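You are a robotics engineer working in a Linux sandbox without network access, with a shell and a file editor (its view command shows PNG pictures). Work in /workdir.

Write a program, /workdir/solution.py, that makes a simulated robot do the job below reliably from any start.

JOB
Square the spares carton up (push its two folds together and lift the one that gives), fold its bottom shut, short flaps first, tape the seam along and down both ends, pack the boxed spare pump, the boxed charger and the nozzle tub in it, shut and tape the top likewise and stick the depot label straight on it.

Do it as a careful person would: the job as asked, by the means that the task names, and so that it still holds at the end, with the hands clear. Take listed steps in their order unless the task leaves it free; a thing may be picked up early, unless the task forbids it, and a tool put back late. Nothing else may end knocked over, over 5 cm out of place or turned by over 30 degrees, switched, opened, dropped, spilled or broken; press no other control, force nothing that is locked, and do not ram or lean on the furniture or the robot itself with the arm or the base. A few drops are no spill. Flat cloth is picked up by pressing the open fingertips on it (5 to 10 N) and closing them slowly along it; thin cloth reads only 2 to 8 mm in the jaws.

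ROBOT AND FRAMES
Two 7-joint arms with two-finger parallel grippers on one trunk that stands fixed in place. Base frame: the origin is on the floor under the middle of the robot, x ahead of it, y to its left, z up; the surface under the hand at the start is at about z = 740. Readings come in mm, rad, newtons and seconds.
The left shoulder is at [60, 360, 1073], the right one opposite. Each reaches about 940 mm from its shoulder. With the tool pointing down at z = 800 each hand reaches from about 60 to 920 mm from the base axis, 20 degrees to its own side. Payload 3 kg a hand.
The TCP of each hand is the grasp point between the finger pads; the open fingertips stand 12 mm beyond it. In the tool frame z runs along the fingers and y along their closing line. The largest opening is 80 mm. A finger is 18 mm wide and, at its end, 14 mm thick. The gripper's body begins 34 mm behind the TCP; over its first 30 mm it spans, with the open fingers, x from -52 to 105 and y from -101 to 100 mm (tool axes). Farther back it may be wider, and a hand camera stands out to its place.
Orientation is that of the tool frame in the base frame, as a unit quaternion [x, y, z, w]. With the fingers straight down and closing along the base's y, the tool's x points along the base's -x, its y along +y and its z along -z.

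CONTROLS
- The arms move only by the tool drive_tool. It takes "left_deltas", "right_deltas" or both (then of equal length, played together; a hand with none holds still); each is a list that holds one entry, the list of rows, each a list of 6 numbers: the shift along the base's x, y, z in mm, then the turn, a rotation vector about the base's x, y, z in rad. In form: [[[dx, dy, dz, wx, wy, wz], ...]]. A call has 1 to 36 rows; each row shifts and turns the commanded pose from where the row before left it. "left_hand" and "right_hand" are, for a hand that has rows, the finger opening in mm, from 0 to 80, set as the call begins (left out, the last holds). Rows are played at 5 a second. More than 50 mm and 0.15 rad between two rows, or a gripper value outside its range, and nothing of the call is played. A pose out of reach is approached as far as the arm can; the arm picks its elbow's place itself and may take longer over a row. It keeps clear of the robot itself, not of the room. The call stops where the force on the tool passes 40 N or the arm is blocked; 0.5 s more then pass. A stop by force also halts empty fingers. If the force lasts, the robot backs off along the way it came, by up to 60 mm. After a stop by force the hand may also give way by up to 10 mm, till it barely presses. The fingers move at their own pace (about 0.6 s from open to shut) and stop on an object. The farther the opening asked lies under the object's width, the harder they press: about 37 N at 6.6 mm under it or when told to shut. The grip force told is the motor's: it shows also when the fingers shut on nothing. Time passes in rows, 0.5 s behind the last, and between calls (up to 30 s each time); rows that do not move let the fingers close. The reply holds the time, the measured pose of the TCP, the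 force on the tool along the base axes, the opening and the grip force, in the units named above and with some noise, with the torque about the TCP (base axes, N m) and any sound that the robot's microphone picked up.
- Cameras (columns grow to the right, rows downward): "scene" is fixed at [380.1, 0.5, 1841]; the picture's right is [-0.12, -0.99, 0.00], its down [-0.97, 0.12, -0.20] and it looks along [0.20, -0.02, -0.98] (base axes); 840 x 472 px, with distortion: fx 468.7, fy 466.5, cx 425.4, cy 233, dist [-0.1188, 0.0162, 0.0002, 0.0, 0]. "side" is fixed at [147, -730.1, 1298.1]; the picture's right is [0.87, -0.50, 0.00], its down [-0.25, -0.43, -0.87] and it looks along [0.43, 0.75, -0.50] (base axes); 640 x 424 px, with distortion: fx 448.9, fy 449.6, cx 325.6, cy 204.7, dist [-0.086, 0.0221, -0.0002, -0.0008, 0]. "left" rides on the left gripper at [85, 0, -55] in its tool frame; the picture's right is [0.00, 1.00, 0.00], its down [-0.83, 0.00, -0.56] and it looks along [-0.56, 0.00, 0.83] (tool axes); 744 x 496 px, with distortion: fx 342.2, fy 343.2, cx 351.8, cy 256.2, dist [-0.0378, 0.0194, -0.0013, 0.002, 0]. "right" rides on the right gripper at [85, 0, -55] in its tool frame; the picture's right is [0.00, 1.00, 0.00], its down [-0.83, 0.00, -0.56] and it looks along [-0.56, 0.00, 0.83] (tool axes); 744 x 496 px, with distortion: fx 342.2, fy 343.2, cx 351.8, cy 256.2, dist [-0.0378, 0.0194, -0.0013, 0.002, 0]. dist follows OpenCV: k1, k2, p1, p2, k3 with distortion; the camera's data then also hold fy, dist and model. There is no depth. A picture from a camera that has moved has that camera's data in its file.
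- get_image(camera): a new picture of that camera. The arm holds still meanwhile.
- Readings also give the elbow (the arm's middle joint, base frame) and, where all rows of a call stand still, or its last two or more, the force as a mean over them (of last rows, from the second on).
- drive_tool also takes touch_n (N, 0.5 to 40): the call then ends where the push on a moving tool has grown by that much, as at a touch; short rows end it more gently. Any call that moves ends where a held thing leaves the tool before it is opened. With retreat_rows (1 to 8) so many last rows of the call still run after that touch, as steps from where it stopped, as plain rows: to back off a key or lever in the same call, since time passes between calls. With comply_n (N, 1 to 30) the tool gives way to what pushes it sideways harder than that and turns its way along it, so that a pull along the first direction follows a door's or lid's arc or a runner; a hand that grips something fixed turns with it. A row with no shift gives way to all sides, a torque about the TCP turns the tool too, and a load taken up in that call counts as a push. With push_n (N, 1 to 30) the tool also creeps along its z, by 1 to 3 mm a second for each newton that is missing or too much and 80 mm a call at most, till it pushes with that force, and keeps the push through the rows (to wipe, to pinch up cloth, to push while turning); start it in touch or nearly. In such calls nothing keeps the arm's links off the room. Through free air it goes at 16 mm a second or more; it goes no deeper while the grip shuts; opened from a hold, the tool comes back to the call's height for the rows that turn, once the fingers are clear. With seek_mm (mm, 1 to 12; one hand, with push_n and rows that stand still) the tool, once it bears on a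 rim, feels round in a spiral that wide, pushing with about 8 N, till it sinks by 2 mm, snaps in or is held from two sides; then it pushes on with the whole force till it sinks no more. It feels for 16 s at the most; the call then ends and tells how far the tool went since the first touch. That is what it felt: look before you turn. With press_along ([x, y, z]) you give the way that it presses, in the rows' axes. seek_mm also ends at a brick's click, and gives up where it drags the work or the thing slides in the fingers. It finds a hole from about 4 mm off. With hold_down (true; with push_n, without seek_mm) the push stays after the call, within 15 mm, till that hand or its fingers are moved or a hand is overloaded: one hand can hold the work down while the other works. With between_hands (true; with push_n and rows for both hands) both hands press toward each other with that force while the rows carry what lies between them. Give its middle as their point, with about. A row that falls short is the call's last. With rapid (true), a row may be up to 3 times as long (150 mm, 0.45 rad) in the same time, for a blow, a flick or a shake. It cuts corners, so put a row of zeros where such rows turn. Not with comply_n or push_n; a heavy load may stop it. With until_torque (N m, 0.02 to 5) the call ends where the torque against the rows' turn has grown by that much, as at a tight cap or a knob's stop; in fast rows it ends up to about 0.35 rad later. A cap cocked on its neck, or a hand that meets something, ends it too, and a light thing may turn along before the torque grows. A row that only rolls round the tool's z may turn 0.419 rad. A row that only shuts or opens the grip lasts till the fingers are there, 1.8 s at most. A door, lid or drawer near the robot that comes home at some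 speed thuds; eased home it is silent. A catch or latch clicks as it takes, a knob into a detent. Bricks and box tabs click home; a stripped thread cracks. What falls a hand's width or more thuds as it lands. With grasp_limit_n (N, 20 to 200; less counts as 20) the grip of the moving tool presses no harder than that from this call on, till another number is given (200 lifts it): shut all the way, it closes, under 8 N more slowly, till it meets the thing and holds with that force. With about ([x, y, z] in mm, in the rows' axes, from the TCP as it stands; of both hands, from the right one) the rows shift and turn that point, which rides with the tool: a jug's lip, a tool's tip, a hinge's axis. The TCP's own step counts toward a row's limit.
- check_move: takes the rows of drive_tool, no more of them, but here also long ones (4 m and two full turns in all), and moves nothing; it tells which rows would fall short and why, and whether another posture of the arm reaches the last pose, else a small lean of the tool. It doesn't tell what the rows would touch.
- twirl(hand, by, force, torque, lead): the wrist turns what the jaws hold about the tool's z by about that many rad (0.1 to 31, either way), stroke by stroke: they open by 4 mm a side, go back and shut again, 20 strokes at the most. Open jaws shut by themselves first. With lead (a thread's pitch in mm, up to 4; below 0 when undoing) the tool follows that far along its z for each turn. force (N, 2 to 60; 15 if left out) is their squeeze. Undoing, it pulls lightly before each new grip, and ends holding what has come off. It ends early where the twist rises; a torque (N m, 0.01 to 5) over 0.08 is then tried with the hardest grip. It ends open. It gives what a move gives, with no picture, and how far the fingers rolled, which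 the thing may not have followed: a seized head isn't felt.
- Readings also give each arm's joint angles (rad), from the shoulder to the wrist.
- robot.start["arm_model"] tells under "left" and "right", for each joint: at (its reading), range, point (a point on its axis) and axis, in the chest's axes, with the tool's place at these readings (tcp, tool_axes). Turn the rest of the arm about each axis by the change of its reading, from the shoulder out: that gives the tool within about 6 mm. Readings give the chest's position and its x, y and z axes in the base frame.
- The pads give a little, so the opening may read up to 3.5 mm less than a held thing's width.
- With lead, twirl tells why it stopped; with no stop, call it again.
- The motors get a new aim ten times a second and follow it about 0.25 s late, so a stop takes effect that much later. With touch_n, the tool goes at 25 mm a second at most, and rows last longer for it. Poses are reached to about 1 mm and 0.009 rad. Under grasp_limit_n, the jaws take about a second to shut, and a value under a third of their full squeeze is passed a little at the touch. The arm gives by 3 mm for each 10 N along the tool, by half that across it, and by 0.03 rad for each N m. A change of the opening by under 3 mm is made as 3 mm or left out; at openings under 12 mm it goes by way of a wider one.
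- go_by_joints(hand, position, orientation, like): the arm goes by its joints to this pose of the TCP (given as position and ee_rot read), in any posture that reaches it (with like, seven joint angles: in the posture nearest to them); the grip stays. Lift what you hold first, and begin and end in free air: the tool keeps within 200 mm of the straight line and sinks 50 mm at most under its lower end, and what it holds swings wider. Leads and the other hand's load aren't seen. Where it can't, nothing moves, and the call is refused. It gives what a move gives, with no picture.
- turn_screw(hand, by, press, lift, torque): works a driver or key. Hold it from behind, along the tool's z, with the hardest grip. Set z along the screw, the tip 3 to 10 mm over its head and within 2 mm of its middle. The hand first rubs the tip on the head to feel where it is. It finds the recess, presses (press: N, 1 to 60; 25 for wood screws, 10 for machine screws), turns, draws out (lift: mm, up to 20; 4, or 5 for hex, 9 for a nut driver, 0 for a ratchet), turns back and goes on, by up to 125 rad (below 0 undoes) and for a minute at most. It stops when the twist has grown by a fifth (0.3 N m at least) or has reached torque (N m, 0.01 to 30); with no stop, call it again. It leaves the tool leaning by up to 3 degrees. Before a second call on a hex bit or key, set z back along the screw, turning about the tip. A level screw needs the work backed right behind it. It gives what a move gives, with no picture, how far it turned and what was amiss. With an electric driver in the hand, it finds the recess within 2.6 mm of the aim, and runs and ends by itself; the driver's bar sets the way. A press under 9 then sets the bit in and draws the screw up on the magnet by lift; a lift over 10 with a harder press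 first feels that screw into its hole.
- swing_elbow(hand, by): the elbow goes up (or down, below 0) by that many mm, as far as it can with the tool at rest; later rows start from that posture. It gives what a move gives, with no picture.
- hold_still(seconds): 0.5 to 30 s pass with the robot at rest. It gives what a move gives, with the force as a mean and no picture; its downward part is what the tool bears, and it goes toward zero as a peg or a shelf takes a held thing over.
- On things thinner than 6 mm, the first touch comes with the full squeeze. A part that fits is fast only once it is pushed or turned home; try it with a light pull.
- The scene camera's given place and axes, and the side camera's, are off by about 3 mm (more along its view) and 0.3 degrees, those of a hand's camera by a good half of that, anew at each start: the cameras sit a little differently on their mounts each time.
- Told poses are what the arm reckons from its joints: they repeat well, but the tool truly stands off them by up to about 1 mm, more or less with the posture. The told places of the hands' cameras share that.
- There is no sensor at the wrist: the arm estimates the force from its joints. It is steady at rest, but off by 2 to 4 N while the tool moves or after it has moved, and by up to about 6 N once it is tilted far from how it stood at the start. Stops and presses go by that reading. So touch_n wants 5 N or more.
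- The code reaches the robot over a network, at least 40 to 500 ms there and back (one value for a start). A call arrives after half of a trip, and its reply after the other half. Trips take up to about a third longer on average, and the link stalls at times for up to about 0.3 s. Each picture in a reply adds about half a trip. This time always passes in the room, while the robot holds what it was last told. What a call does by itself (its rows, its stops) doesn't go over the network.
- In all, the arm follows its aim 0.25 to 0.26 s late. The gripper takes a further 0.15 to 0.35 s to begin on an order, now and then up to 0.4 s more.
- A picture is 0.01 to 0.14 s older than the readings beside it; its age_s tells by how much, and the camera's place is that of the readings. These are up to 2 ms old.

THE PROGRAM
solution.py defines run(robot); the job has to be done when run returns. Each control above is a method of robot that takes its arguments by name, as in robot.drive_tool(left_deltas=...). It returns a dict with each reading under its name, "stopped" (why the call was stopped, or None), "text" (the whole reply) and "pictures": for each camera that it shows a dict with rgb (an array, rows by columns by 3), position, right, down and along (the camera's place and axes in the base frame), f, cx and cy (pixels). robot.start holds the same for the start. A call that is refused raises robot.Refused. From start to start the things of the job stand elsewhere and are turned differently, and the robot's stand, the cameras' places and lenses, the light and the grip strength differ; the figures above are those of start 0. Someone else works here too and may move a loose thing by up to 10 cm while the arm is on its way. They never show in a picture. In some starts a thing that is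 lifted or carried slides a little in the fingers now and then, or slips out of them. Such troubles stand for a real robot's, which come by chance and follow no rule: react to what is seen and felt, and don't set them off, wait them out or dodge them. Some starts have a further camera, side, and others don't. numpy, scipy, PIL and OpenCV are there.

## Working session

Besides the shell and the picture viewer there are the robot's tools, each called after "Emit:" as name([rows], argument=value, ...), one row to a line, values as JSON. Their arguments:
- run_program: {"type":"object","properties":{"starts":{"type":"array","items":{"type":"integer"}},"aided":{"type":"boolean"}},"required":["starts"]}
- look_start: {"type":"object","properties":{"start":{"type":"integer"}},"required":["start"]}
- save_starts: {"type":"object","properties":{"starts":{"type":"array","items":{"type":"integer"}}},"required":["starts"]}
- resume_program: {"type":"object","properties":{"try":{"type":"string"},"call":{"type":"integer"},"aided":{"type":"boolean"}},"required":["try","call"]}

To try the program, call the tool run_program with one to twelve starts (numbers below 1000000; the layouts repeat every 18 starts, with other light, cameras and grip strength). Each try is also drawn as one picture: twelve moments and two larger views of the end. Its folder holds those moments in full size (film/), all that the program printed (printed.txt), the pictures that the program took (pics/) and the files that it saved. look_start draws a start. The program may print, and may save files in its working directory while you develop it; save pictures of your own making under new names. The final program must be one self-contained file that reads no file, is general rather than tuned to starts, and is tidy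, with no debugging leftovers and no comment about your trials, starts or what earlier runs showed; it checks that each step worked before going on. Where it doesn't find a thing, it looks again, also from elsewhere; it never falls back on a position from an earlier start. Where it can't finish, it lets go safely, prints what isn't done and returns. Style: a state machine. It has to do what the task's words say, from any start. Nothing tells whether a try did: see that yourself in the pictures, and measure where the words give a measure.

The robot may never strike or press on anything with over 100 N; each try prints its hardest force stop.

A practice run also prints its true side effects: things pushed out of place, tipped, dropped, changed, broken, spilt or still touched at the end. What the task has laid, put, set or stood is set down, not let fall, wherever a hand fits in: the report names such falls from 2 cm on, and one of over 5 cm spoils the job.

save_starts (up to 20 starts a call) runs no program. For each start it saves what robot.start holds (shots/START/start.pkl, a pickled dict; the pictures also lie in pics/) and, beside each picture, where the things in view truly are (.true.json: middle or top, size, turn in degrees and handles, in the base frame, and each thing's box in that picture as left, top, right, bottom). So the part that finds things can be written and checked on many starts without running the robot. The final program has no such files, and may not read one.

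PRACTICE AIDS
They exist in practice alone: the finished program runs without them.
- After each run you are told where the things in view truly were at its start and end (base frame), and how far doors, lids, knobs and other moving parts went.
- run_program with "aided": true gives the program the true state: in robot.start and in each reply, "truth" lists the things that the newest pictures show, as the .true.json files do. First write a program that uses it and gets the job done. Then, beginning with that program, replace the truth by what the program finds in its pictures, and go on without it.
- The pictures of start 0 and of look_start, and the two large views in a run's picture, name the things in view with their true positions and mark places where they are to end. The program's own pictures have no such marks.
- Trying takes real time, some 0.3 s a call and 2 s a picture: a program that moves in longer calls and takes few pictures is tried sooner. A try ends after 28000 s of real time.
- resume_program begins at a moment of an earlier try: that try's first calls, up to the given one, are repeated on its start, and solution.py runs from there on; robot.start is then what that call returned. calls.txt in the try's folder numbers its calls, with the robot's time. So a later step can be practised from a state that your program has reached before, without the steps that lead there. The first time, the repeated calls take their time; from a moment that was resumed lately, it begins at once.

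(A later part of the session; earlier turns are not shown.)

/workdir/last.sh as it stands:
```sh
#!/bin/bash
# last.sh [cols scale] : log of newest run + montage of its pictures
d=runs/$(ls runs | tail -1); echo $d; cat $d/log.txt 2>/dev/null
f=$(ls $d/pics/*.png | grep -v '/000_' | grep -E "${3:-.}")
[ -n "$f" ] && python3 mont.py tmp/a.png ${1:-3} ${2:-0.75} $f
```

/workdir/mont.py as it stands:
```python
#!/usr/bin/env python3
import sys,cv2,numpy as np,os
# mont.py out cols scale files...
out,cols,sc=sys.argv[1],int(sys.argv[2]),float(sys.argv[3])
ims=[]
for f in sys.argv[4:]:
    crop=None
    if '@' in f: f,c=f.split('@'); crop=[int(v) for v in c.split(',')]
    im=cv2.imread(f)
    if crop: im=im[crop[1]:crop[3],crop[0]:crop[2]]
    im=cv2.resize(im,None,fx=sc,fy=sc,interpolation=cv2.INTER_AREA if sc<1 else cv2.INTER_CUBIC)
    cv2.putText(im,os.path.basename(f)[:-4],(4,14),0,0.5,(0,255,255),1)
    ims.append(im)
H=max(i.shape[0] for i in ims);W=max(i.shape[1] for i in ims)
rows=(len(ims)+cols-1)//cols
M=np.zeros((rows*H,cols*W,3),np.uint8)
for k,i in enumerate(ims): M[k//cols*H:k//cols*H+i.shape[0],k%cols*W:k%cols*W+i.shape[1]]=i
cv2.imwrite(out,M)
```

Emit:
resume_program(try="021_start16", call=96, aided=true)

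```text
start 16: the program ran to its end; ended at 399 s after 28 calls; force stops 0; side effects: sc carton left bottom is still touched; sc carton back bottom is still touched; sc gun is still touched; sc carton front bottom is still touched; picture: runs/025_start16/film.png
truly, at the start (base frame, mm): spares carton middle [610.0, -107.0, 742.0], turned -84.0 degrees; boxed spare pump middle [620.0, 175.0, 763.0], turned -1.0 degrees; spares carton inside top [566.0, -111.0, 828.0], turned -84.0 degrees; boxed charger middle [563.0, 286.0, 759.0], turned -125.0 degrees; nozzle tub middle [803.0, -146.0, 759.0], turned 87.0 degrees; depot label middle [767.0, 147.0, 815.0], turned -79.0 degrees; spares carton front bottom flap middle [517.0, -116.0, 742.0], turned to 0.0 degrees (shut 90.0, open 0.0); spares carton left bottom flap middle [517.0, -81.0, 749.0], turned to 0.0 degrees (shut 90.0, open 0.0); spares carton back bottom flap middle [533.0, -285.0, 752.0], turned to 0.0 degrees (shut 90.0, open 0.0); spares carton left wall middle [606.0, -72.0, 749.0], turned to 2.0 degrees (shut 90.0, open 0.0); spares carton back wall middle [627.0, -276.0, 752.0], turned to 178.0 degrees (shut 90.0, open 0.0); spares carton right bottom flap middle [541.0, -319.0, 745.0], turned to -0.0 degrees (shut 90.0, open 0.0); spares carton right wall middle [630.0, -311.0, 745.0], turned to 2.0 degrees (shut 90.0, open 0.0); label feeder middle [793.0, 152.0, 777.0], turned -79.0 degrees; spares carton left top flap middle [696.0, -63.0, 749.0], turned to 0.0 degrees (shut 90.0, open 0.0); spares carton front top flap middle [703.0, -97.0, 742.0], turned to 0.0 degrees (shut 90.0, open 0.0)
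truly, at the end (base frame, mm): spares carton middle [430.0, -138.0, 882.0], turned -97.0 degrees; boxed spare pump middle [620.0, 175.0, 763.0], turned -1.0 degrees; spares carton inside top [517.0, -147.0, 927.0], turned -97.0 degrees; nozzle tub middle [803.0, -146.0, 759.0], turned 87.0 degrees; depot label middle [767.0, 147.0, 815.0], turned -79.0 degrees; spares carton left bottom flap middle [528.0, -66.0, 926.0], turned to 89.0 degrees (shut 90.0, open 0.0); spares carton left wall middle [532.0, -25.0, 876.0], turned to 92.1 degrees (shut 90.0, open 0.0); red tape gun middle [548.0, -201.0, 1098.0], turned -97.0 degrees; spares carton back bottom flap middle [569.0, -145.0, 958.0], turned to 54.1 degrees (shut 90.0, open 0.0); spares carton front bottom flap middle [463.0, -138.0, 961.0], turned to 48.9 degrees (shut 90.0, open 0.0); spares carton back wall middle [603.0, -153.0, 882.0], turned to 87.9 degrees (shut 90.0, open 0.0); spares carton left top flap middle [531.0, -31.0, 786.0], turned to 1.1 degrees (shut 90.0, open 0.0); spares carton right bottom flap middle [506.0, -221.0, 934.0], turned to 88.8 degrees (shut 90.0, open 0.0); spares carton back top flap middle [601.0, -158.0, 789.0], turned to 3.3 degrees (shut 90.0, open 0.0); spares carton front top flap middle [430.0, -143.0, 789.0], turned to 0.2 degrees (shut 90.0, open 0.0); spares carton right wall middle [502.0, -267.0, 888.0], turned to 92.1 degrees (shut 90.0, open 0.0)
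truly, parts that move: spares carton front bottom flap turns from 90 (shut) to 0 (open) degrees: 0 at the start, 0 to 90 on the way, 48.9 at the end; spares carton left bottom flap turns from 90 (shut) to 0 (open) degrees: 0 at the start, 0 to 89.7 on the way, 89 at the end; spares carton back bottom flap turns from 90 (shut) to 0 (open) degrees: 0 at the start, 0 to 89.6 on the way, 54.1 at the end; spares carton left wall turns from 90 (shut) to 0 (open) degrees: 2 at the start, 2 to 92.1 on the way, 92.1 at the end; spares carton back wall turns from 90 (shut) to 0 (open) degrees: 178 at the start, 87.9 to 178 on the way, 87.9 at the end; spares carton right bottom flap turns from 90 (shut) to 0 (open) degrees: -0 at the start, -0 to 89.7 on the way, 88.8 at the end; spares carton right wall turns from 90 (shut) to 0 (open) degrees: 2 at the start, 2 to 92.1 on the way, 92.1 at the end; spares carton left top flap turns from 90 (shut) to 0 (open) degrees: 0 at the start, 0 to 1.3 on the way, 1.1 at the end
```

```bash
cd /workdir && ./last.sh 3 0.85 'side|left'
```

```text
runs/025_start16
   q [0.03, 0.25, 0.58, 2.1, 1.66, 0.85, 0.85] [-0.05, 0.17, -0.14, 2.25, 0.04, 0.43, -0.02]
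      bbf=48 bw=90 fbf=50 ftf=1 lbf=87 ltf=1 lw=89 rbf=87 rw=89 ([449, -198, 876], -90.0, 90)
   q [-0.05, 0.44, 0.56, 2.16, 1.68, 0.88, 0.58] [-0.11, 0.48, -0.06, 2.24, 0.14, 0.12, -0.09]
  STOP 7 stopped in row 4 (right hand): the arm was blocked (forearm on something outside); the commanded pose is now the measured one
[7] at L [534.  -34.  935.9] [ 1.8  0.9 -0.6] 80.0 R [ 644.8 -472.5  778.6] [-1.9 -0.3  0.5] 49.7
   q [-0.05, 0.44, 0.56, 2.16, 1.68, 0.88, 0.58] [-0.14, 0.6, -0.03, 2.2, 0.15, 0.04, -0.1]
[10] held L [534.1 -34.2 935.7] [1.3 1.2 0.1] 80.0 R [ 644.4 -472.8 1015.1] [-2.7 -0.1 -7.6] 22.0
      bbf=48 btf=1 bw=90 fbf=50 ftf=1 lbf=87 ltf=1 lw=89 rbf=87 ([445, -192, 876], -91.0, 90)
11 w0 F [-3.7 -0.9 -4.1] w 22.0 L [1.6 0.7 0.6] e [-0.2  0.3 -0.6] 256 cam-slab []
      bbf=47 btf=0 bw=90 fbf=50 lbf=87 ltf=1 lw=90 rbf=87 rw=90 ([435, -184, 876], -94.0, 90)
   q [-0.05, 0.44, 0.56, 2.16, 1.68, 0.88, 0.58] [0.45, -0.5, -0.51, 2.66, -2.75, 0.42, -0.92]
{'name': 'red tape gun', 'centre': [554.0, -402.0, 1060.0], 'size': [307.0, 125.0, 58.0], 'yaw': -70.0, 'tilt': 97, 'foot_top_z': [892.0, 1227.0], 'handles': [[543.0, -354.0, 1141.0]]}
12 w1 F [-4.4 -7.1 -4.6] w 22.0 L [1.4 5.7 1.8] e [ 0.  -1.9 -0.1] 160 cam-slab []
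      bbf=55 btf=1 bw=89 fbf=50 lbf=87 ltf=1 lw=90 rbf=87 rw=90 ([442, -163, 878], -90.0, 90)
   q [-0.05, 0.44, 0.56, 2.16, 1.68, 0.88, 0.58] [0.55, -0.38, -0.33, 2.7, -2.46, 0.62, -0.98]
{'name': 'red tape gun', 'centre': [554.0, -305.0, 1031.0], 'size': [307.0, 125.0, 58.0], 'yaw': -72.0, 'tilt': 96, 'foot_top_z': [863.0, 1198.0], 'handles': [[544.0, -255.0, 1111.0]]}
14 140 F [ -5.  -10.6  -3.3] w 25.2 L [0.8 9.4 1.8] e [ 0.6 -2.2 -0.2] 142 cam-slab []
      bbf=57 btf=1 bw=88 fbf=50 lbf=88 ltf=1 lw=91 rbf=88 rw=91 ([440, -161, 880], -91.0, 90)
15 135 F [ -3.4 -10.2  -3.3] w 25.7 L [0.7 9.7 1.6] e [ 0.  -2.4 -0.4] 138 cam-slab []
      bbf=59 btf=3 bw=87 fbf=50 lbf=89 ltf=1 lw=92 rbf=88 rw=92 ([440, -162, 879], -92.0, 90)
16 130 F [ -4.1 -10.2  -2.3] w 26.7 L [0.5 9.8 1.3] e [ 1.  -2.8  0.1] 133 cam-slab []
      bbf=59 btf=3 bw=87 fbf=50 lbf=89 ltf=1 lw=92 rbf=88 rw=92 ([440, -161, 880], -92.0, 90)
17 125 F [-4.3 -9.8 -3.3] w 27.6 L [0.3 9.2 0.4] e [ 0.3 -2.6  0.2] 129 cam-slab []
      bbf=61 btf=3 bw=87 fbf=50 lbf=89 ltf=1 lw=92 rbf=88 rw=92 ([440, -161, 879], -92.0, 90)
18 still F [-4.4 -9.3 -3.6] w 27.6 L [0.4 8.8 0.4] e [ 0.3 -2.5  0.3] 129 cam-slab []
      bbf=61 btf=3 bw=87 fbf=50 lbf=89 ltf=1 lw=92 rbf=88 rw=92 ([440, -162, 879], -92.0, 90)
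19 -40 F [-3.  -3.6 -5.3] w 25.9 L [1.2 7.4 1.4] e [ 0.6 -0.4  0.1] 126 cam-slab []
      bbf=59 btf=1 bw=87 fbf=50 lbf=89 ltf=1 lw=92 rbf=88 rw=92 ([440, -161, 876], -92.0, 90)
20 -25 F [-2.9 -3.3 -7.8] w 25.0 L [1.3 7.1 1.3] e [-0.4 -0.2 -0.3] 128 cam-slab []
      bbf=54 btf=1 bw=87 fbf=50 lbf=88 ltf=1 lw=92 rbf=88 rw=92 ([440, -161, 876], -92.0, 90)
21 -10 F [-2.7 -2.4 -9.2] w 24.4 L [1.1 5.8 1.1] e [ 0.1 -0.6 -0.9] 132 cam-slab []
      bbf=48 btf=1 bw=87 fbf=50 ftf=1 lbf=88 ltf=1 lw=92 rbf=88 ([439, -162, 876], -92.0, 90)
23 edge F [-2.6 -5.4 -5.7] w 23.9 L [1.  5.9 1.1] e [ 0.2 -1.4 -0. ] 134 cam-slab []
      bbf=47 btf=1 bw=87 fbf=50 ftf=1 lbf=88 ltf=1 lw=92 rbf=88 ([439, -162, 877], -92.0, 90)
24 80 F [-2.3 -6.9 -5.1] w 28.9 L [0.7 8.1 1.5] e [ 0.8 -2.2 -1.1] 100 cam-slab []
      bbf=48 btf=0 bw=87 fbf=50 ftf=3 lbf=88 ltf=1 lw=92 rbf=88 ([434, -161, 877], -92.0, 90)
26 0 F [-4.1 -8.3 -1.8] w 39.9 L [0.7 6.3 3.9] e [ 0.7 -2.7  0.2] 73 cam-slab []
      bbf=54 btf=3 bw=87 fbf=48 ftf=0 lbf=88 ltf=1 lw=92 rbf=88 ([430, -138, 882], -97.0, 90)
   q [-0.05, 0.44, 0.56, 2.16, 1.68, 0.89, 0.58] [0.63, -0.34, -0.12, 2.54, -2.03, 0.65, -1.11]
```

View /workdir/tmp/a.png

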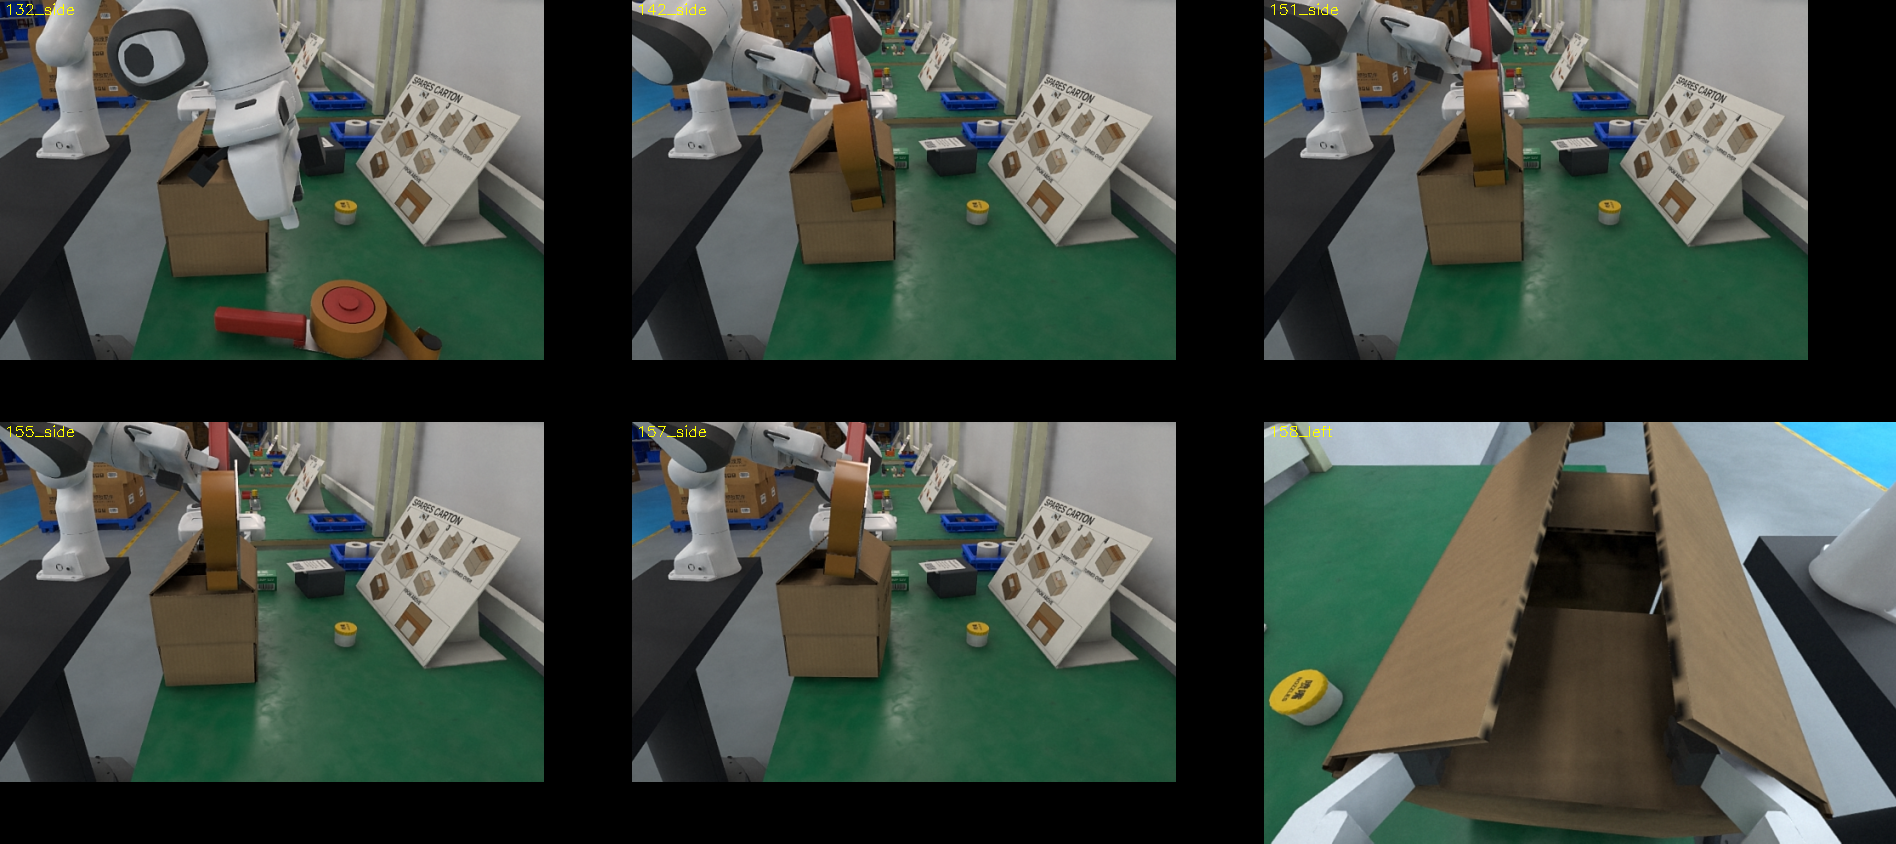

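```bash
cd /workdir && ls && cat src/x_base.py && cat src/x_tape.py && cat last.sh && ls runs
```

```text
dev.py
kin.py
last.sh
mont.py
pics
runs
shots
solution.py
src
start0
tmp
import numpy as np, cv2, json, time
from scipy.spatial.transform import Rotation as Rot, Slerp
np.set_printoptions(precision=1, suppress=True, linewidth=200)
def V(*a): return np.array(a, float)
def unit(v): v=np.asarray(v,float); return v/np.linalg.norm(v)
def frame(z, y):
    z=unit(z); y=np.asarray(y,float); y=unit(y-z*(y@z)); return np.column_stack([np.cross(y,z),y,z])
def framex(z, x):
    z=unit(z); x=np.asarray(x,float); x=unit(x-z*(x@z)); return np.column_stack([x,np.cross(z,x),z])
DOWN=frame([0,0,-1],[0,1,0]); UP=V(0,0,1)
def rz(d): return Rot.from_euler('z',d,degrees=True).as_matrix()
def ry(d): return Rot.from_euler('y',d,degrees=True).as_matrix()
def rx(d): return Rot.from_euler('x',d,degrees=True).as_matrix()
def rot(a,d): return Rot.from_rotvec(unit(a)*np.radians(d)).as_matrix()
def cs(d): return np.cos(np.radians(d))
def sn(d): return np.sin(np.radians(d))
H=('left','right')
class X:
    def __init__(s, robot):
        s.r=robot; s.last=robot.start; s.T={}; s.n=0
        if 'left_position' not in s.last: s.last=robot.hold_still(seconds=0.5); s.n+=1
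        s.cmd={h:(s.pos(h),s.rot(h)) for h in H}
        s.upd(robot.start)
    def upd(s,r):
        s.fresh=set()
        for t in r.get('truth',[]): s.T[t['name']]=t; s.fresh.add(t['name'])
    def pos(s,h): return np.array(s.last[h+'_position'],float)
    def rot(s,h): return Rot.from_quat(s.last[h+'_ee_rot']).as_matrix()
    def force(s,h): return np.array(s.last[h+'_contact_force'],float)
    def go(s,step=40,ang=0.12,**kw):
        tg={h:kw.pop(h) for h in H if h in kw}
        tg={h:(v if isinstance(v,list) else [v]) for h,v in tg.items()}
        m=max(len(v) for v in tg.values())
        cur={h:s.cmd[h] for h in tg}; rows={h:[] for h in tg}; poses={h:[] for h in tg}
        for k in range(m):
            d={}
            for h,v in tg.items():
                p,R=v[min(k,len(v)-1)]
                p=cur[h][0] if p is None else np.asarray(p,float); R=cur[h][1] if R is None else R
                d[h]=(p-cur[h][0],Rot.from_matrix(R@cur[h][1].T).as_rotvec())
            n=max(1,*[int(np.ceil(max(np.linalg.norm(a)/step,np.linalg.norm(b)/ang)-1e-6)) for a,b in d.values()])
            for h,(a,b) in d.items():
                for i in range(n):
                    rows[h].append([float(v) for v in (*(a/n),*(b/n))])
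                    cur[h]=(cur[h][0]+a/n,Rot.from_rotvec(b/n).as_matrix()@cur[h][1]); poses[h].append(cur[h])
        N=len(next(iter(rows.values())))
        for i in range(0,N,36):
            s.last=s.r.drive_tool(**{h+'_deltas':[rows[h][i:i+36]] for h in tg},**kw); s.n+=1
            for h in tg: s.cmd[h]=poses[h][min(i+35,N-1)]
            if s.last['stopped']:
                print('  STOP',s.n,s.last['stopped'][:150])
                for h in tg: s.cmd[h]=(s.pos(h),s.rot(h))
                s.upd(s.last); return False
            if 'push_n' in kw or 'comply_n' in kw:
                for h in tg: s.cmd[h]=(s.pos(h),s.rot(h))
        for h in tg:
            e=np.linalg.norm(s.pos(h)-s.cmd[h][0]); a=Rot.from_matrix(s.rot(h)@s.cmd[h][1].T).magnitude()
            if (e>3 or a>0.03) and np.linalg.norm(s.force(h))<4:
                print('  OFF',s.n,h,round(e,1),round(a,2),s.last[h+'_joint angles']); s.cmd[h]=(s.pos(h),s.rot(h))
        s.upd(s.last)
        return True
    def by(s,**kw):
        for h in H:
            if h in kw: kw[h]=(s.cmd[h][0]+np.asarray(kw[h],float),None)
        return s.go(**kw)
    def grip(s,h,w,**kw):
        return s.go(**{h:(None,None),h+'_hand':w},**kw)
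    def pic(s,*cams):
        out=set()
        for c in cams:
            try: r=s.r.get_image(camera=c)
            except s.r.Refused: continue
            s.n+=1; s.upd(r); out|=s.fresh
        s.fresh=out
    def st(s,t):
        print(f'[{s.n}]',t,'L',s.pos('left'),s.force('left'),s.last['left_gripper_width'],'R',s.pos('right'),s.force('right'),s.last['right_gripper_width'])
    def ang(s):
        print('     ',' '.join(''.join(w[0] for w in n.split()[2:])+'=%d'%t['now'] for n,t in sorted(s.T.items()) if 'now' in t and n in s.fresh),
          *[(V(*s.T[n].get('centre',s.T[n].get('top'))).astype(int).tolist(),s.T[n]['yaw'],s.T[n].get('tilt')) for n in ('spares carton','spares carton inside') if n in s.fresh][:1])
    def look(s,h,target,d,R):
        cam=R@V(85,0,-55); al=R@V(-0.56,0,0.83)
        s.go(**{h:(np.asarray(target,float)-al*d-cam,R)})
        s.pic(h)
    def fr(s):
        c=s.T['spares carton']; O=V(*c['centre'][:2],740)
        u=V(cs(c['yaw']),sn(c['yaw']),0); w=np.cross(UP,u)
        return u,w,lambda a,b,z:O+u*a+w*b+UP*z
def at(p,R,tip): return (p-R@np.asarray(tip,float),R)
import builtins
_log=open('log.txt','w')
def print(*a): builtins.print(*a,file=_log,flush=True)
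def gun(d,a):
    n=UP; s=np.cross(d,n)
    return np.column_stack([cs(a)*n+cs(a+90)*d,sn(a)*n+sn(a+90)*d,-s])
def still(x,t=0.5):
    x.last=x.r.hold_still(seconds=t); x.upd(x.last); x.n+=1
def snd(x):
    return [l for l in x.last['text'].split('\n') if not l.startswith(('left','right','chest','time',"stops","hardest"))]
def jn(x): print('   q',np.round(x.last['left_joint angles'],2).tolist(),np.round(x.last['right_joint angles'],2).tolist())
def parts(x):
    for n,t in sorted(x.T.items()):
        if 'carton' in n and n in x.fresh: print('     ',n[14:],t.get('centre',t.get('top')),t.get('pivot',t.get('yaw')),t.get('axis',t.get('tilt')),t.get('now'))
ARM={'left': {'at': [0.16982, -0.048, 0.0754, 2.18271, 0.00401, 1.00671, 0.24173], 'axis': [[0.0, 0.0, -1.0], [0.169, 0.9856, 0.0], [0.0473, -0.0081, -0.9988], [0.2427, 0.9701, 0.0036], [-0.8203, 0.2033, 0.5345], [0.2406, 0.9706, 0.0002], [-0.0001, -0.0001, 1.0]], 'point': [[60.0, 360.0, 0.0], [60.0, 360.0, 0.0], [45.0, 362.6, 315.6], [125.0, 342.5, 319.6], [482.7, 253.5, 184.0], [482.7, 253.5, 184.0], [568.1, 232.4, 77.0]], 'tcp': [568.2, 232.4, -23.0], 'tool_axes': [[-1.0, 0.0013, -0.0001], [0.0013, 1.0, 0.0001], [0.0001, 0.0001, -1.0]], 'range': [[-2.86234, 2.86234], [-1.72788, 1.72788], [-2.86234, 2.86234], [0.10472, 3.03687], [-2.86234, 2.86234], [-0.57596, 3.12414], [-3.64774, 2.07694]]}, 'right': {'at': [0.3077, -0.13317, 0.08901, 2.26596, 0.01326, 1.00932, 0.38764], 'axis': [[0.0, 0.0, 1.0], [-0.3029, 0.953, 0.0], [-0.1265, -0.0402, 0.9912], [-0.3857, 0.9226, -0.0118], [0.7829, 0.3205, -0.5333], [-0.3792, 0.9253, -0.0006], [-0.0008, -0.001, -1.0]], 'point': [[60.0, -360.0, 0.0], [60.0, -360.0, 0.0], [20.0, -372.7, 313.2], [95.4, -341.0, 324.1], [436.3, -200.2, 189.1], [436.3, -200.2, 189.1], [517.7, -167.0, 82.0]],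 'tcp': [517.6, -167.1, -18.0], 'tool_axes': [[-1.0, -0.0013, 0.0008], [-0.0013, 1.0, -0.001], [-0.0008, -0.001, -1.0]], 'range': [[-2.86234, 2.86234], [-1.72788, 1.72788], [-2.86234, 2.86234], [0.10472, 3.03687], [-2.86234, 2.86234], [-0.57596, 3.12414], [-3.64774, 2.07694]]}}
def fk(h,q):
    m={k:np.array(v,float) for k,v in ARM[h].items()}; R=np.eye(3); t=V(0,0,1072.9); P=[];A=[]
    for i in range(7):
        a=unit(m['axis'][i]); p=m['point'][i]; P.append(R@p+t); A.append(R@a)
        r=Rot.from_rotvec(a*(q[i]-m['at'][i])).as_matrix(); t=t+R@(p-r@p); R=R@r
    return R@m['tcp']+t, R@m['tool_axes'].T, np.array(P), np.array(A)
def balls(h,q,wd,extra=()):
    t,R,P,A=fk(h,q); B=[]; W=P[4]; z=A[4]; y=A[5]
    for l,b,r in ((0,0,50),(50,0,52),(80,0,50),(0,220,60),(0,290,58),(52,180,42),(80,140,28),(85,110,28),(90,80,28),(95,50,30)): B.append(('fore',W+y*l-z*b,r))
    for l in (-55,0,55): B.append(('elbow',P[3]+A[3]*l,58))
    for b in (130,160,195,240): B.append(('wrist',t-R[:,2]*b,47))
    B.append(('knob',t+R@V(0,70,-115),25))
    for yy in range(-83,84,15):
        for b,r in ((51,17),(76,24)): B.append(('slab',t+R@V(0,np.clip(yy,r-101,101-r),-b),r))
    B+= [('box',t+R@V(-38,0,-58),17),('box',t+R@V(-38,0,-68),17),('cam',t+R@V(90,0,-63),19),('stalk',t+R@V(60,0,-85),12)]
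    for s in (-1,1):
        for b in (4,-10,-25): B.append(('finger',t+R@V(0,s*(wd/2+7),b),8))
    return B+[(n,t+R@p,r) for n,p,r in extra]
def gunballs(T,h):
    B=[('handle',V(a,-15.5,0),15) for a in range(-142,-30,20)]+[('roll',V(34+32*cs(a),9+32*sn(a),0),29) for a in range(0,360,30)]+[('roller',V(141,-50.5,z),12) for z in(-16,0,14)]
    return [(n,T.T@(p-h),r) for n,p,r in B]
def gap(L,Rr):
    D=np.linalg.norm(np.array([b[1] for b in L])[:,None]-np.array([b[1] for b in Rr]),axis=2)-np.array([b[2] for b in L])[:,None]-np.array([b[2] for b in Rr])
    i,j=np.unravel_index(D.argmin(),D.shape); return '%d %s-%s'%(D.min(),L[i][0],Rr[j][0])
def clear(x,extra=()):
    return gap(*[balls(h,x.last[h+'_joint angles'],x.last[h+'_gripper_width'],extra if h=='right' else ()) for h in H])
def joints(x,h,pose,like):
    x.last=x.r.go_by_joints(hand=h,position=[float(a) for a in pose[0]],orientation=[float(a) for a in Rot.from_matrix(pose[1]).as_quat()],like=like); x.n+=1; x.upd(x.last); x.cmd[h]=pose
def run(robot):
    x=X(robot)
    u=V(0,-1,0); v=V(1,0,0); C=V(535,-191,929)
    def P(a,b,z): return C+u*a+v*b+UP*z
    G=rz(-12); O=V(691,-466,769)
    T=ry(-17)@DOWN; h=V(-44,-15.5,-3); ro=V(141,-50.5,0); ex=gunballs(T,h)
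    p=O+G@h
    S={'left':-1,'right':1}; g=17
    def end(h,a,b,z,e=-9): return at(P(S[h]*a,b,z),framex(-S[h]*u*cs(g)-UP*sn(g),UP),(e,0,12))
    def W(t,z,a):
        G=gun(-u,a); return (P(t,0,z)+G@(h-ro),G@T)
    def rep(t):
        print(x.n,t,'F',x.force('right'),'w',x.last['right_gripper_width'],'L',x.force('left'),'e',x.pos('right')-x.cmd['right'][0],clear(x,ex),snd(x)); x.ang()
#!/bin/bash
# last.sh [cols scale] : log of newest run + montage of its pictures
d=runs/$(ls runs | tail -1); echo $d; cat $d/log.txt 2>/dev/null
f=$(ls $d/pics/*.png | grep -v '/000_' | grep -E "${3:-.}")
[ -n "$f" ] && python3 mont.py tmp/a.png ${1:-3} ${2:-0.75} $f
002_start0
003_start0
004_start16
005_start16
006_start16
007_start16
008_start16
009_start16
010_start7
011_start7
012_start7
013_start16
014_start16
015_start16
016_start16
017_start16
018_start16
019_start16
020_start16
021_start16
022_start16
023_start16
024_start16
025_start16
```

```bash
cd /workdir && awk '/^def run/,0' runs/025_start16/solution.py; echo -------; awk '/^def run/,0' runs/021_start16/solution.py; cat kin.py
```

```text
def run(robot):
    x=X(robot)
    u=V(0,-1,0); v=V(1,0,0); C=V(535,-191,929)
    def P(a,b,z): return C+u*a+v*b+UP*z
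    G=rz(-12); O=V(691,-466,769)
    T=ry(-17)@DOWN; h=V(-44,-15.5,-3); ro=V(141,-50.5,0); ex=gunballs(T,h)
    p=O+G@h
    S={'left':-1,'right':1}; g=17
    def end(h,a,b,z,e=-9): return at(P(S[h]*a,b,z),framex(-S[h]*u*cs(g)-UP*sn(g),UP),(e,0,12))
    def W(t,z,a):
        G=gun(-u,a); return (P(t,0,z)+G@(h-ro),G@T)
    def rep(t):
        print(x.n,t,'F',x.force('right'),'w',x.last['right_gripper_width'],'L',x.force('left'),'e',x.pos('right')-x.cmd['right'][0],clear(x,ex),snd(x)); x.ang()
    x.go(left=end('left',100,0,110),right=(p+UP*200,G@T),right_hand=50,ang=0.08); jn(x)
    x.go(left=[end('left',100,0,70),end('left',100,0,-6)],step=15,ang=0.08)
    C[1]+=50
    x.go(left=end('left',100,0,-6),step=8); x.pic('side','scene'); x.ang()
    x.go(right=(p+UP*60,G@T),step=30); jn(x)
    x.go(right=(p,G@T),step=15); x.st('at'); jn(x)
    x.grip('right',0); x.grip('right',0)
    x.go(right=(p+UP*250,None),step=15); x.st('held'); x.ang()
    joints(x,'right',W(260,-20,160),[0.0,0,0,2.6,-2.1,0.8,-1.0]); rep('w0'); jn(x); print(x.T['red tape gun'])
    x.go(right=W(160,-50,160),ang=0.06); rep('w1'); jn(x); x.pic('side'); print(x.T['red tape gun'])
    for t in (140,135,130,125):
        x.go(right=W(t,-50,160),step=3); rep(t)
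    still(x,2); rep('still')
    for z in (-40,-25,-10):
        x.go(right=W(125,z,160),step=5); rep(z)
    x.pic('side')
    x.go(right=[W(121+6*cs(a),6*sn(a),160) for a in (0,30,60,90)],step=3); rep('edge')
    x.go(right=W(80,7,160),step=6); rep(80); x.pic('side')
    x.go(right=W(0,7,170),step=10); rep(0); jn(x); x.pic('side','left')
-------
def run(robot):
    x=X(robot); x.pic('side','scene')
    u=V(0,-1,0); v=V(1,0,0); C=V(530,-196,923)
    def P(a,b,z): return C+u*a+v*b+UP*z
    S={'left':-1,'right':1}; g=17
    def end(h,a,b,z,e=-9): return at(P(S[h]*a,b,z),framex(-S[h]*u*cs(g)-UP*sn(g),UP),(e,0,12))
    def short(h,a,r=32): return end(h,122-r*sn(a)+2*cs(a),0,r*cs(a)+2*sn(a))
    x.go(**{h:end(h,150,0,32) for h in H},left_hand=60,right_hand=60,ang=0.08); x.st('pre'); x.ang()
    for A in ((0,15,30),(45,60),(75,90,100)):
        x.go(**{h:[short(h,a) for a in A] for h in H},step=5); x.st(A); x.ang()
    x.by(left=-UP*3,right=-UP*3); x.st('more'); x.ang()
    RA=framex(-UP*cs(20)-v*sn(20),-v)
    def A(a,b,z): return at(P(a,b,z),RA,(-9,0,12))
    x.go(left=[end('left',110,0,35),end('left',170,0,120),A(-30,5,130)],left_hand=80,ang=0.08); x.st('over'); x.pic('side'); x.ang()
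    x.go(left=[A(-20,5,60)],step=15); x.st('A1'); x.ang()
    x.go(left=[A(-8,7,35),A(0,20,2)],step=8); x.st('A2'); x.ang()
    x.go(right=[end('right',110,0,15),end('right',150,0,40),end('right',150,-87,105),end('right',102,-87,100)],right_hand=0,step=20); x.st('B'); x.pic('side'); x.ang()
    def lg(a,p=3): return end('right',102,-87+85*sn(a),4+85*cs(a)+2*sn(a)-p)
    for L in ((0,),(8,16,24),(35,45),(55,65),(78,90)):
        x.go(right=[lg(a) for a in L],step=6); x.st(L); x.ang()
    x.pic('side')
    RV=framex(-UP,-v)
    def l2(a,p=3): return at(P(-30,87-85*sn(a),4+85*cs(a)+2*sn(a)-p),RV,(0,0,12))
    x.go(left=[A(0,15,20),A(-30,10,115),l2(0,-15)],step=20,ang=0.08); x.st('A up'); x.ang()
    for L in ((0,),(8,16,24),(35,45),(55,65)):
        x.go(left=[l2(a) for a in L],step=6); x.st(L); x.ang()
    x.go(right=[end('right',102,-2,30),end('right',102,-20,75),end('right',200,0,120)],step=20); x.st('B off'); x.ang()
    x.go(left=[l2(78),l2(90)],step=6); x.st(90); x.ang()
    x.go(left=[l2(70),l2(45,-30),l2(45,-100)],step=15); x.pic('side','scene'); x.ang(); parts(x)
import pickle,numpy as np
from scipy.spatial.transform import Rotation as Rot
np.set_printoptions(precision=2, suppress=True, linewidth=200)
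S=pickle.load(open('/workdir/shots/16/start.pkl','rb'))
M={h:{k:np.array(v,float) for k,v in m.items()} for h,m in S['arm_model'].items() if h in('left','right')}; C=np.array(S['chest position'])
def rod(a,t):
    K=np.array([[0,-a[2],a[1]],[a[2],0,-a[0]],[-a[1],a[0],0]]); return np.eye(3)+np.sin(t)*K+(1-np.cos(t))*K@K
def fk(h,q):
    m=M[h]; R=np.eye(3); t=C.copy(); P=[];A=[]
    for i in range(7):
        a=m['axis'][i]/np.linalg.norm(m['axis'][i]); p=m['point'][i]
        P.append(R@p+t); A.append(R@a)
        r=rod(a,q[i]-m['at'][i]); t=t+R@(p-r@p); R=R@r
    return R@m['tcp']+t, R@m['tool_axes'].T, np.array(P), np.array(A)
def ik(h,p,R,q,it=60):
    q=np.array(q,float); lo,hi=M[h]['range'].T
    for k in range(it):
        t,r,P,A=fk(h,q)
        e=np.r_[p-t,300*Rot.from_matrix(R@r.T).as_rotvec()]
        n=np.linalg.norm(e)
        if n<0.3: break
        J=np.r_[np.cross(A,t-P).T,300*A.T]
        if n>100: e=e*100/n
        free=np.ones(7,bool)
        for _ in range(3):
            Jf=J*free; dq=Jf.T@np.linalg.solve(Jf@Jf.T+100*np.eye(6),e)
            bad=((q<=lo+1e-6)&(dq<0))|((q>=hi-1e-6)&(dq>0))
            if not bad.any(): break
            free&=~bad
        q=np.clip(q+dq,lo,hi)
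    return q,n
def margin(h,q):
    lo,hi=M[h]['range'].T; return np.minimum(q-lo,hi-q)
def sols(h,p,R,n=25,seed=0):
    rng=np.random.default_rng(seed); out=[]
    for k in range(n):
        q0=M[h]['at']+rng.normal(0,1,7)*[0.7,0.4,0.7,0.3,1,0.5,1.3]*(k>0)
        q,e=ik(h,np.asarray(p,float),R,np.clip(q0,*M[h]['range'].T))
        if e<1: out.append((margin(h,q).min(),q,fk(h,q)[2][3]))
    return sorted(out,key=lambda a:-a[0])
```

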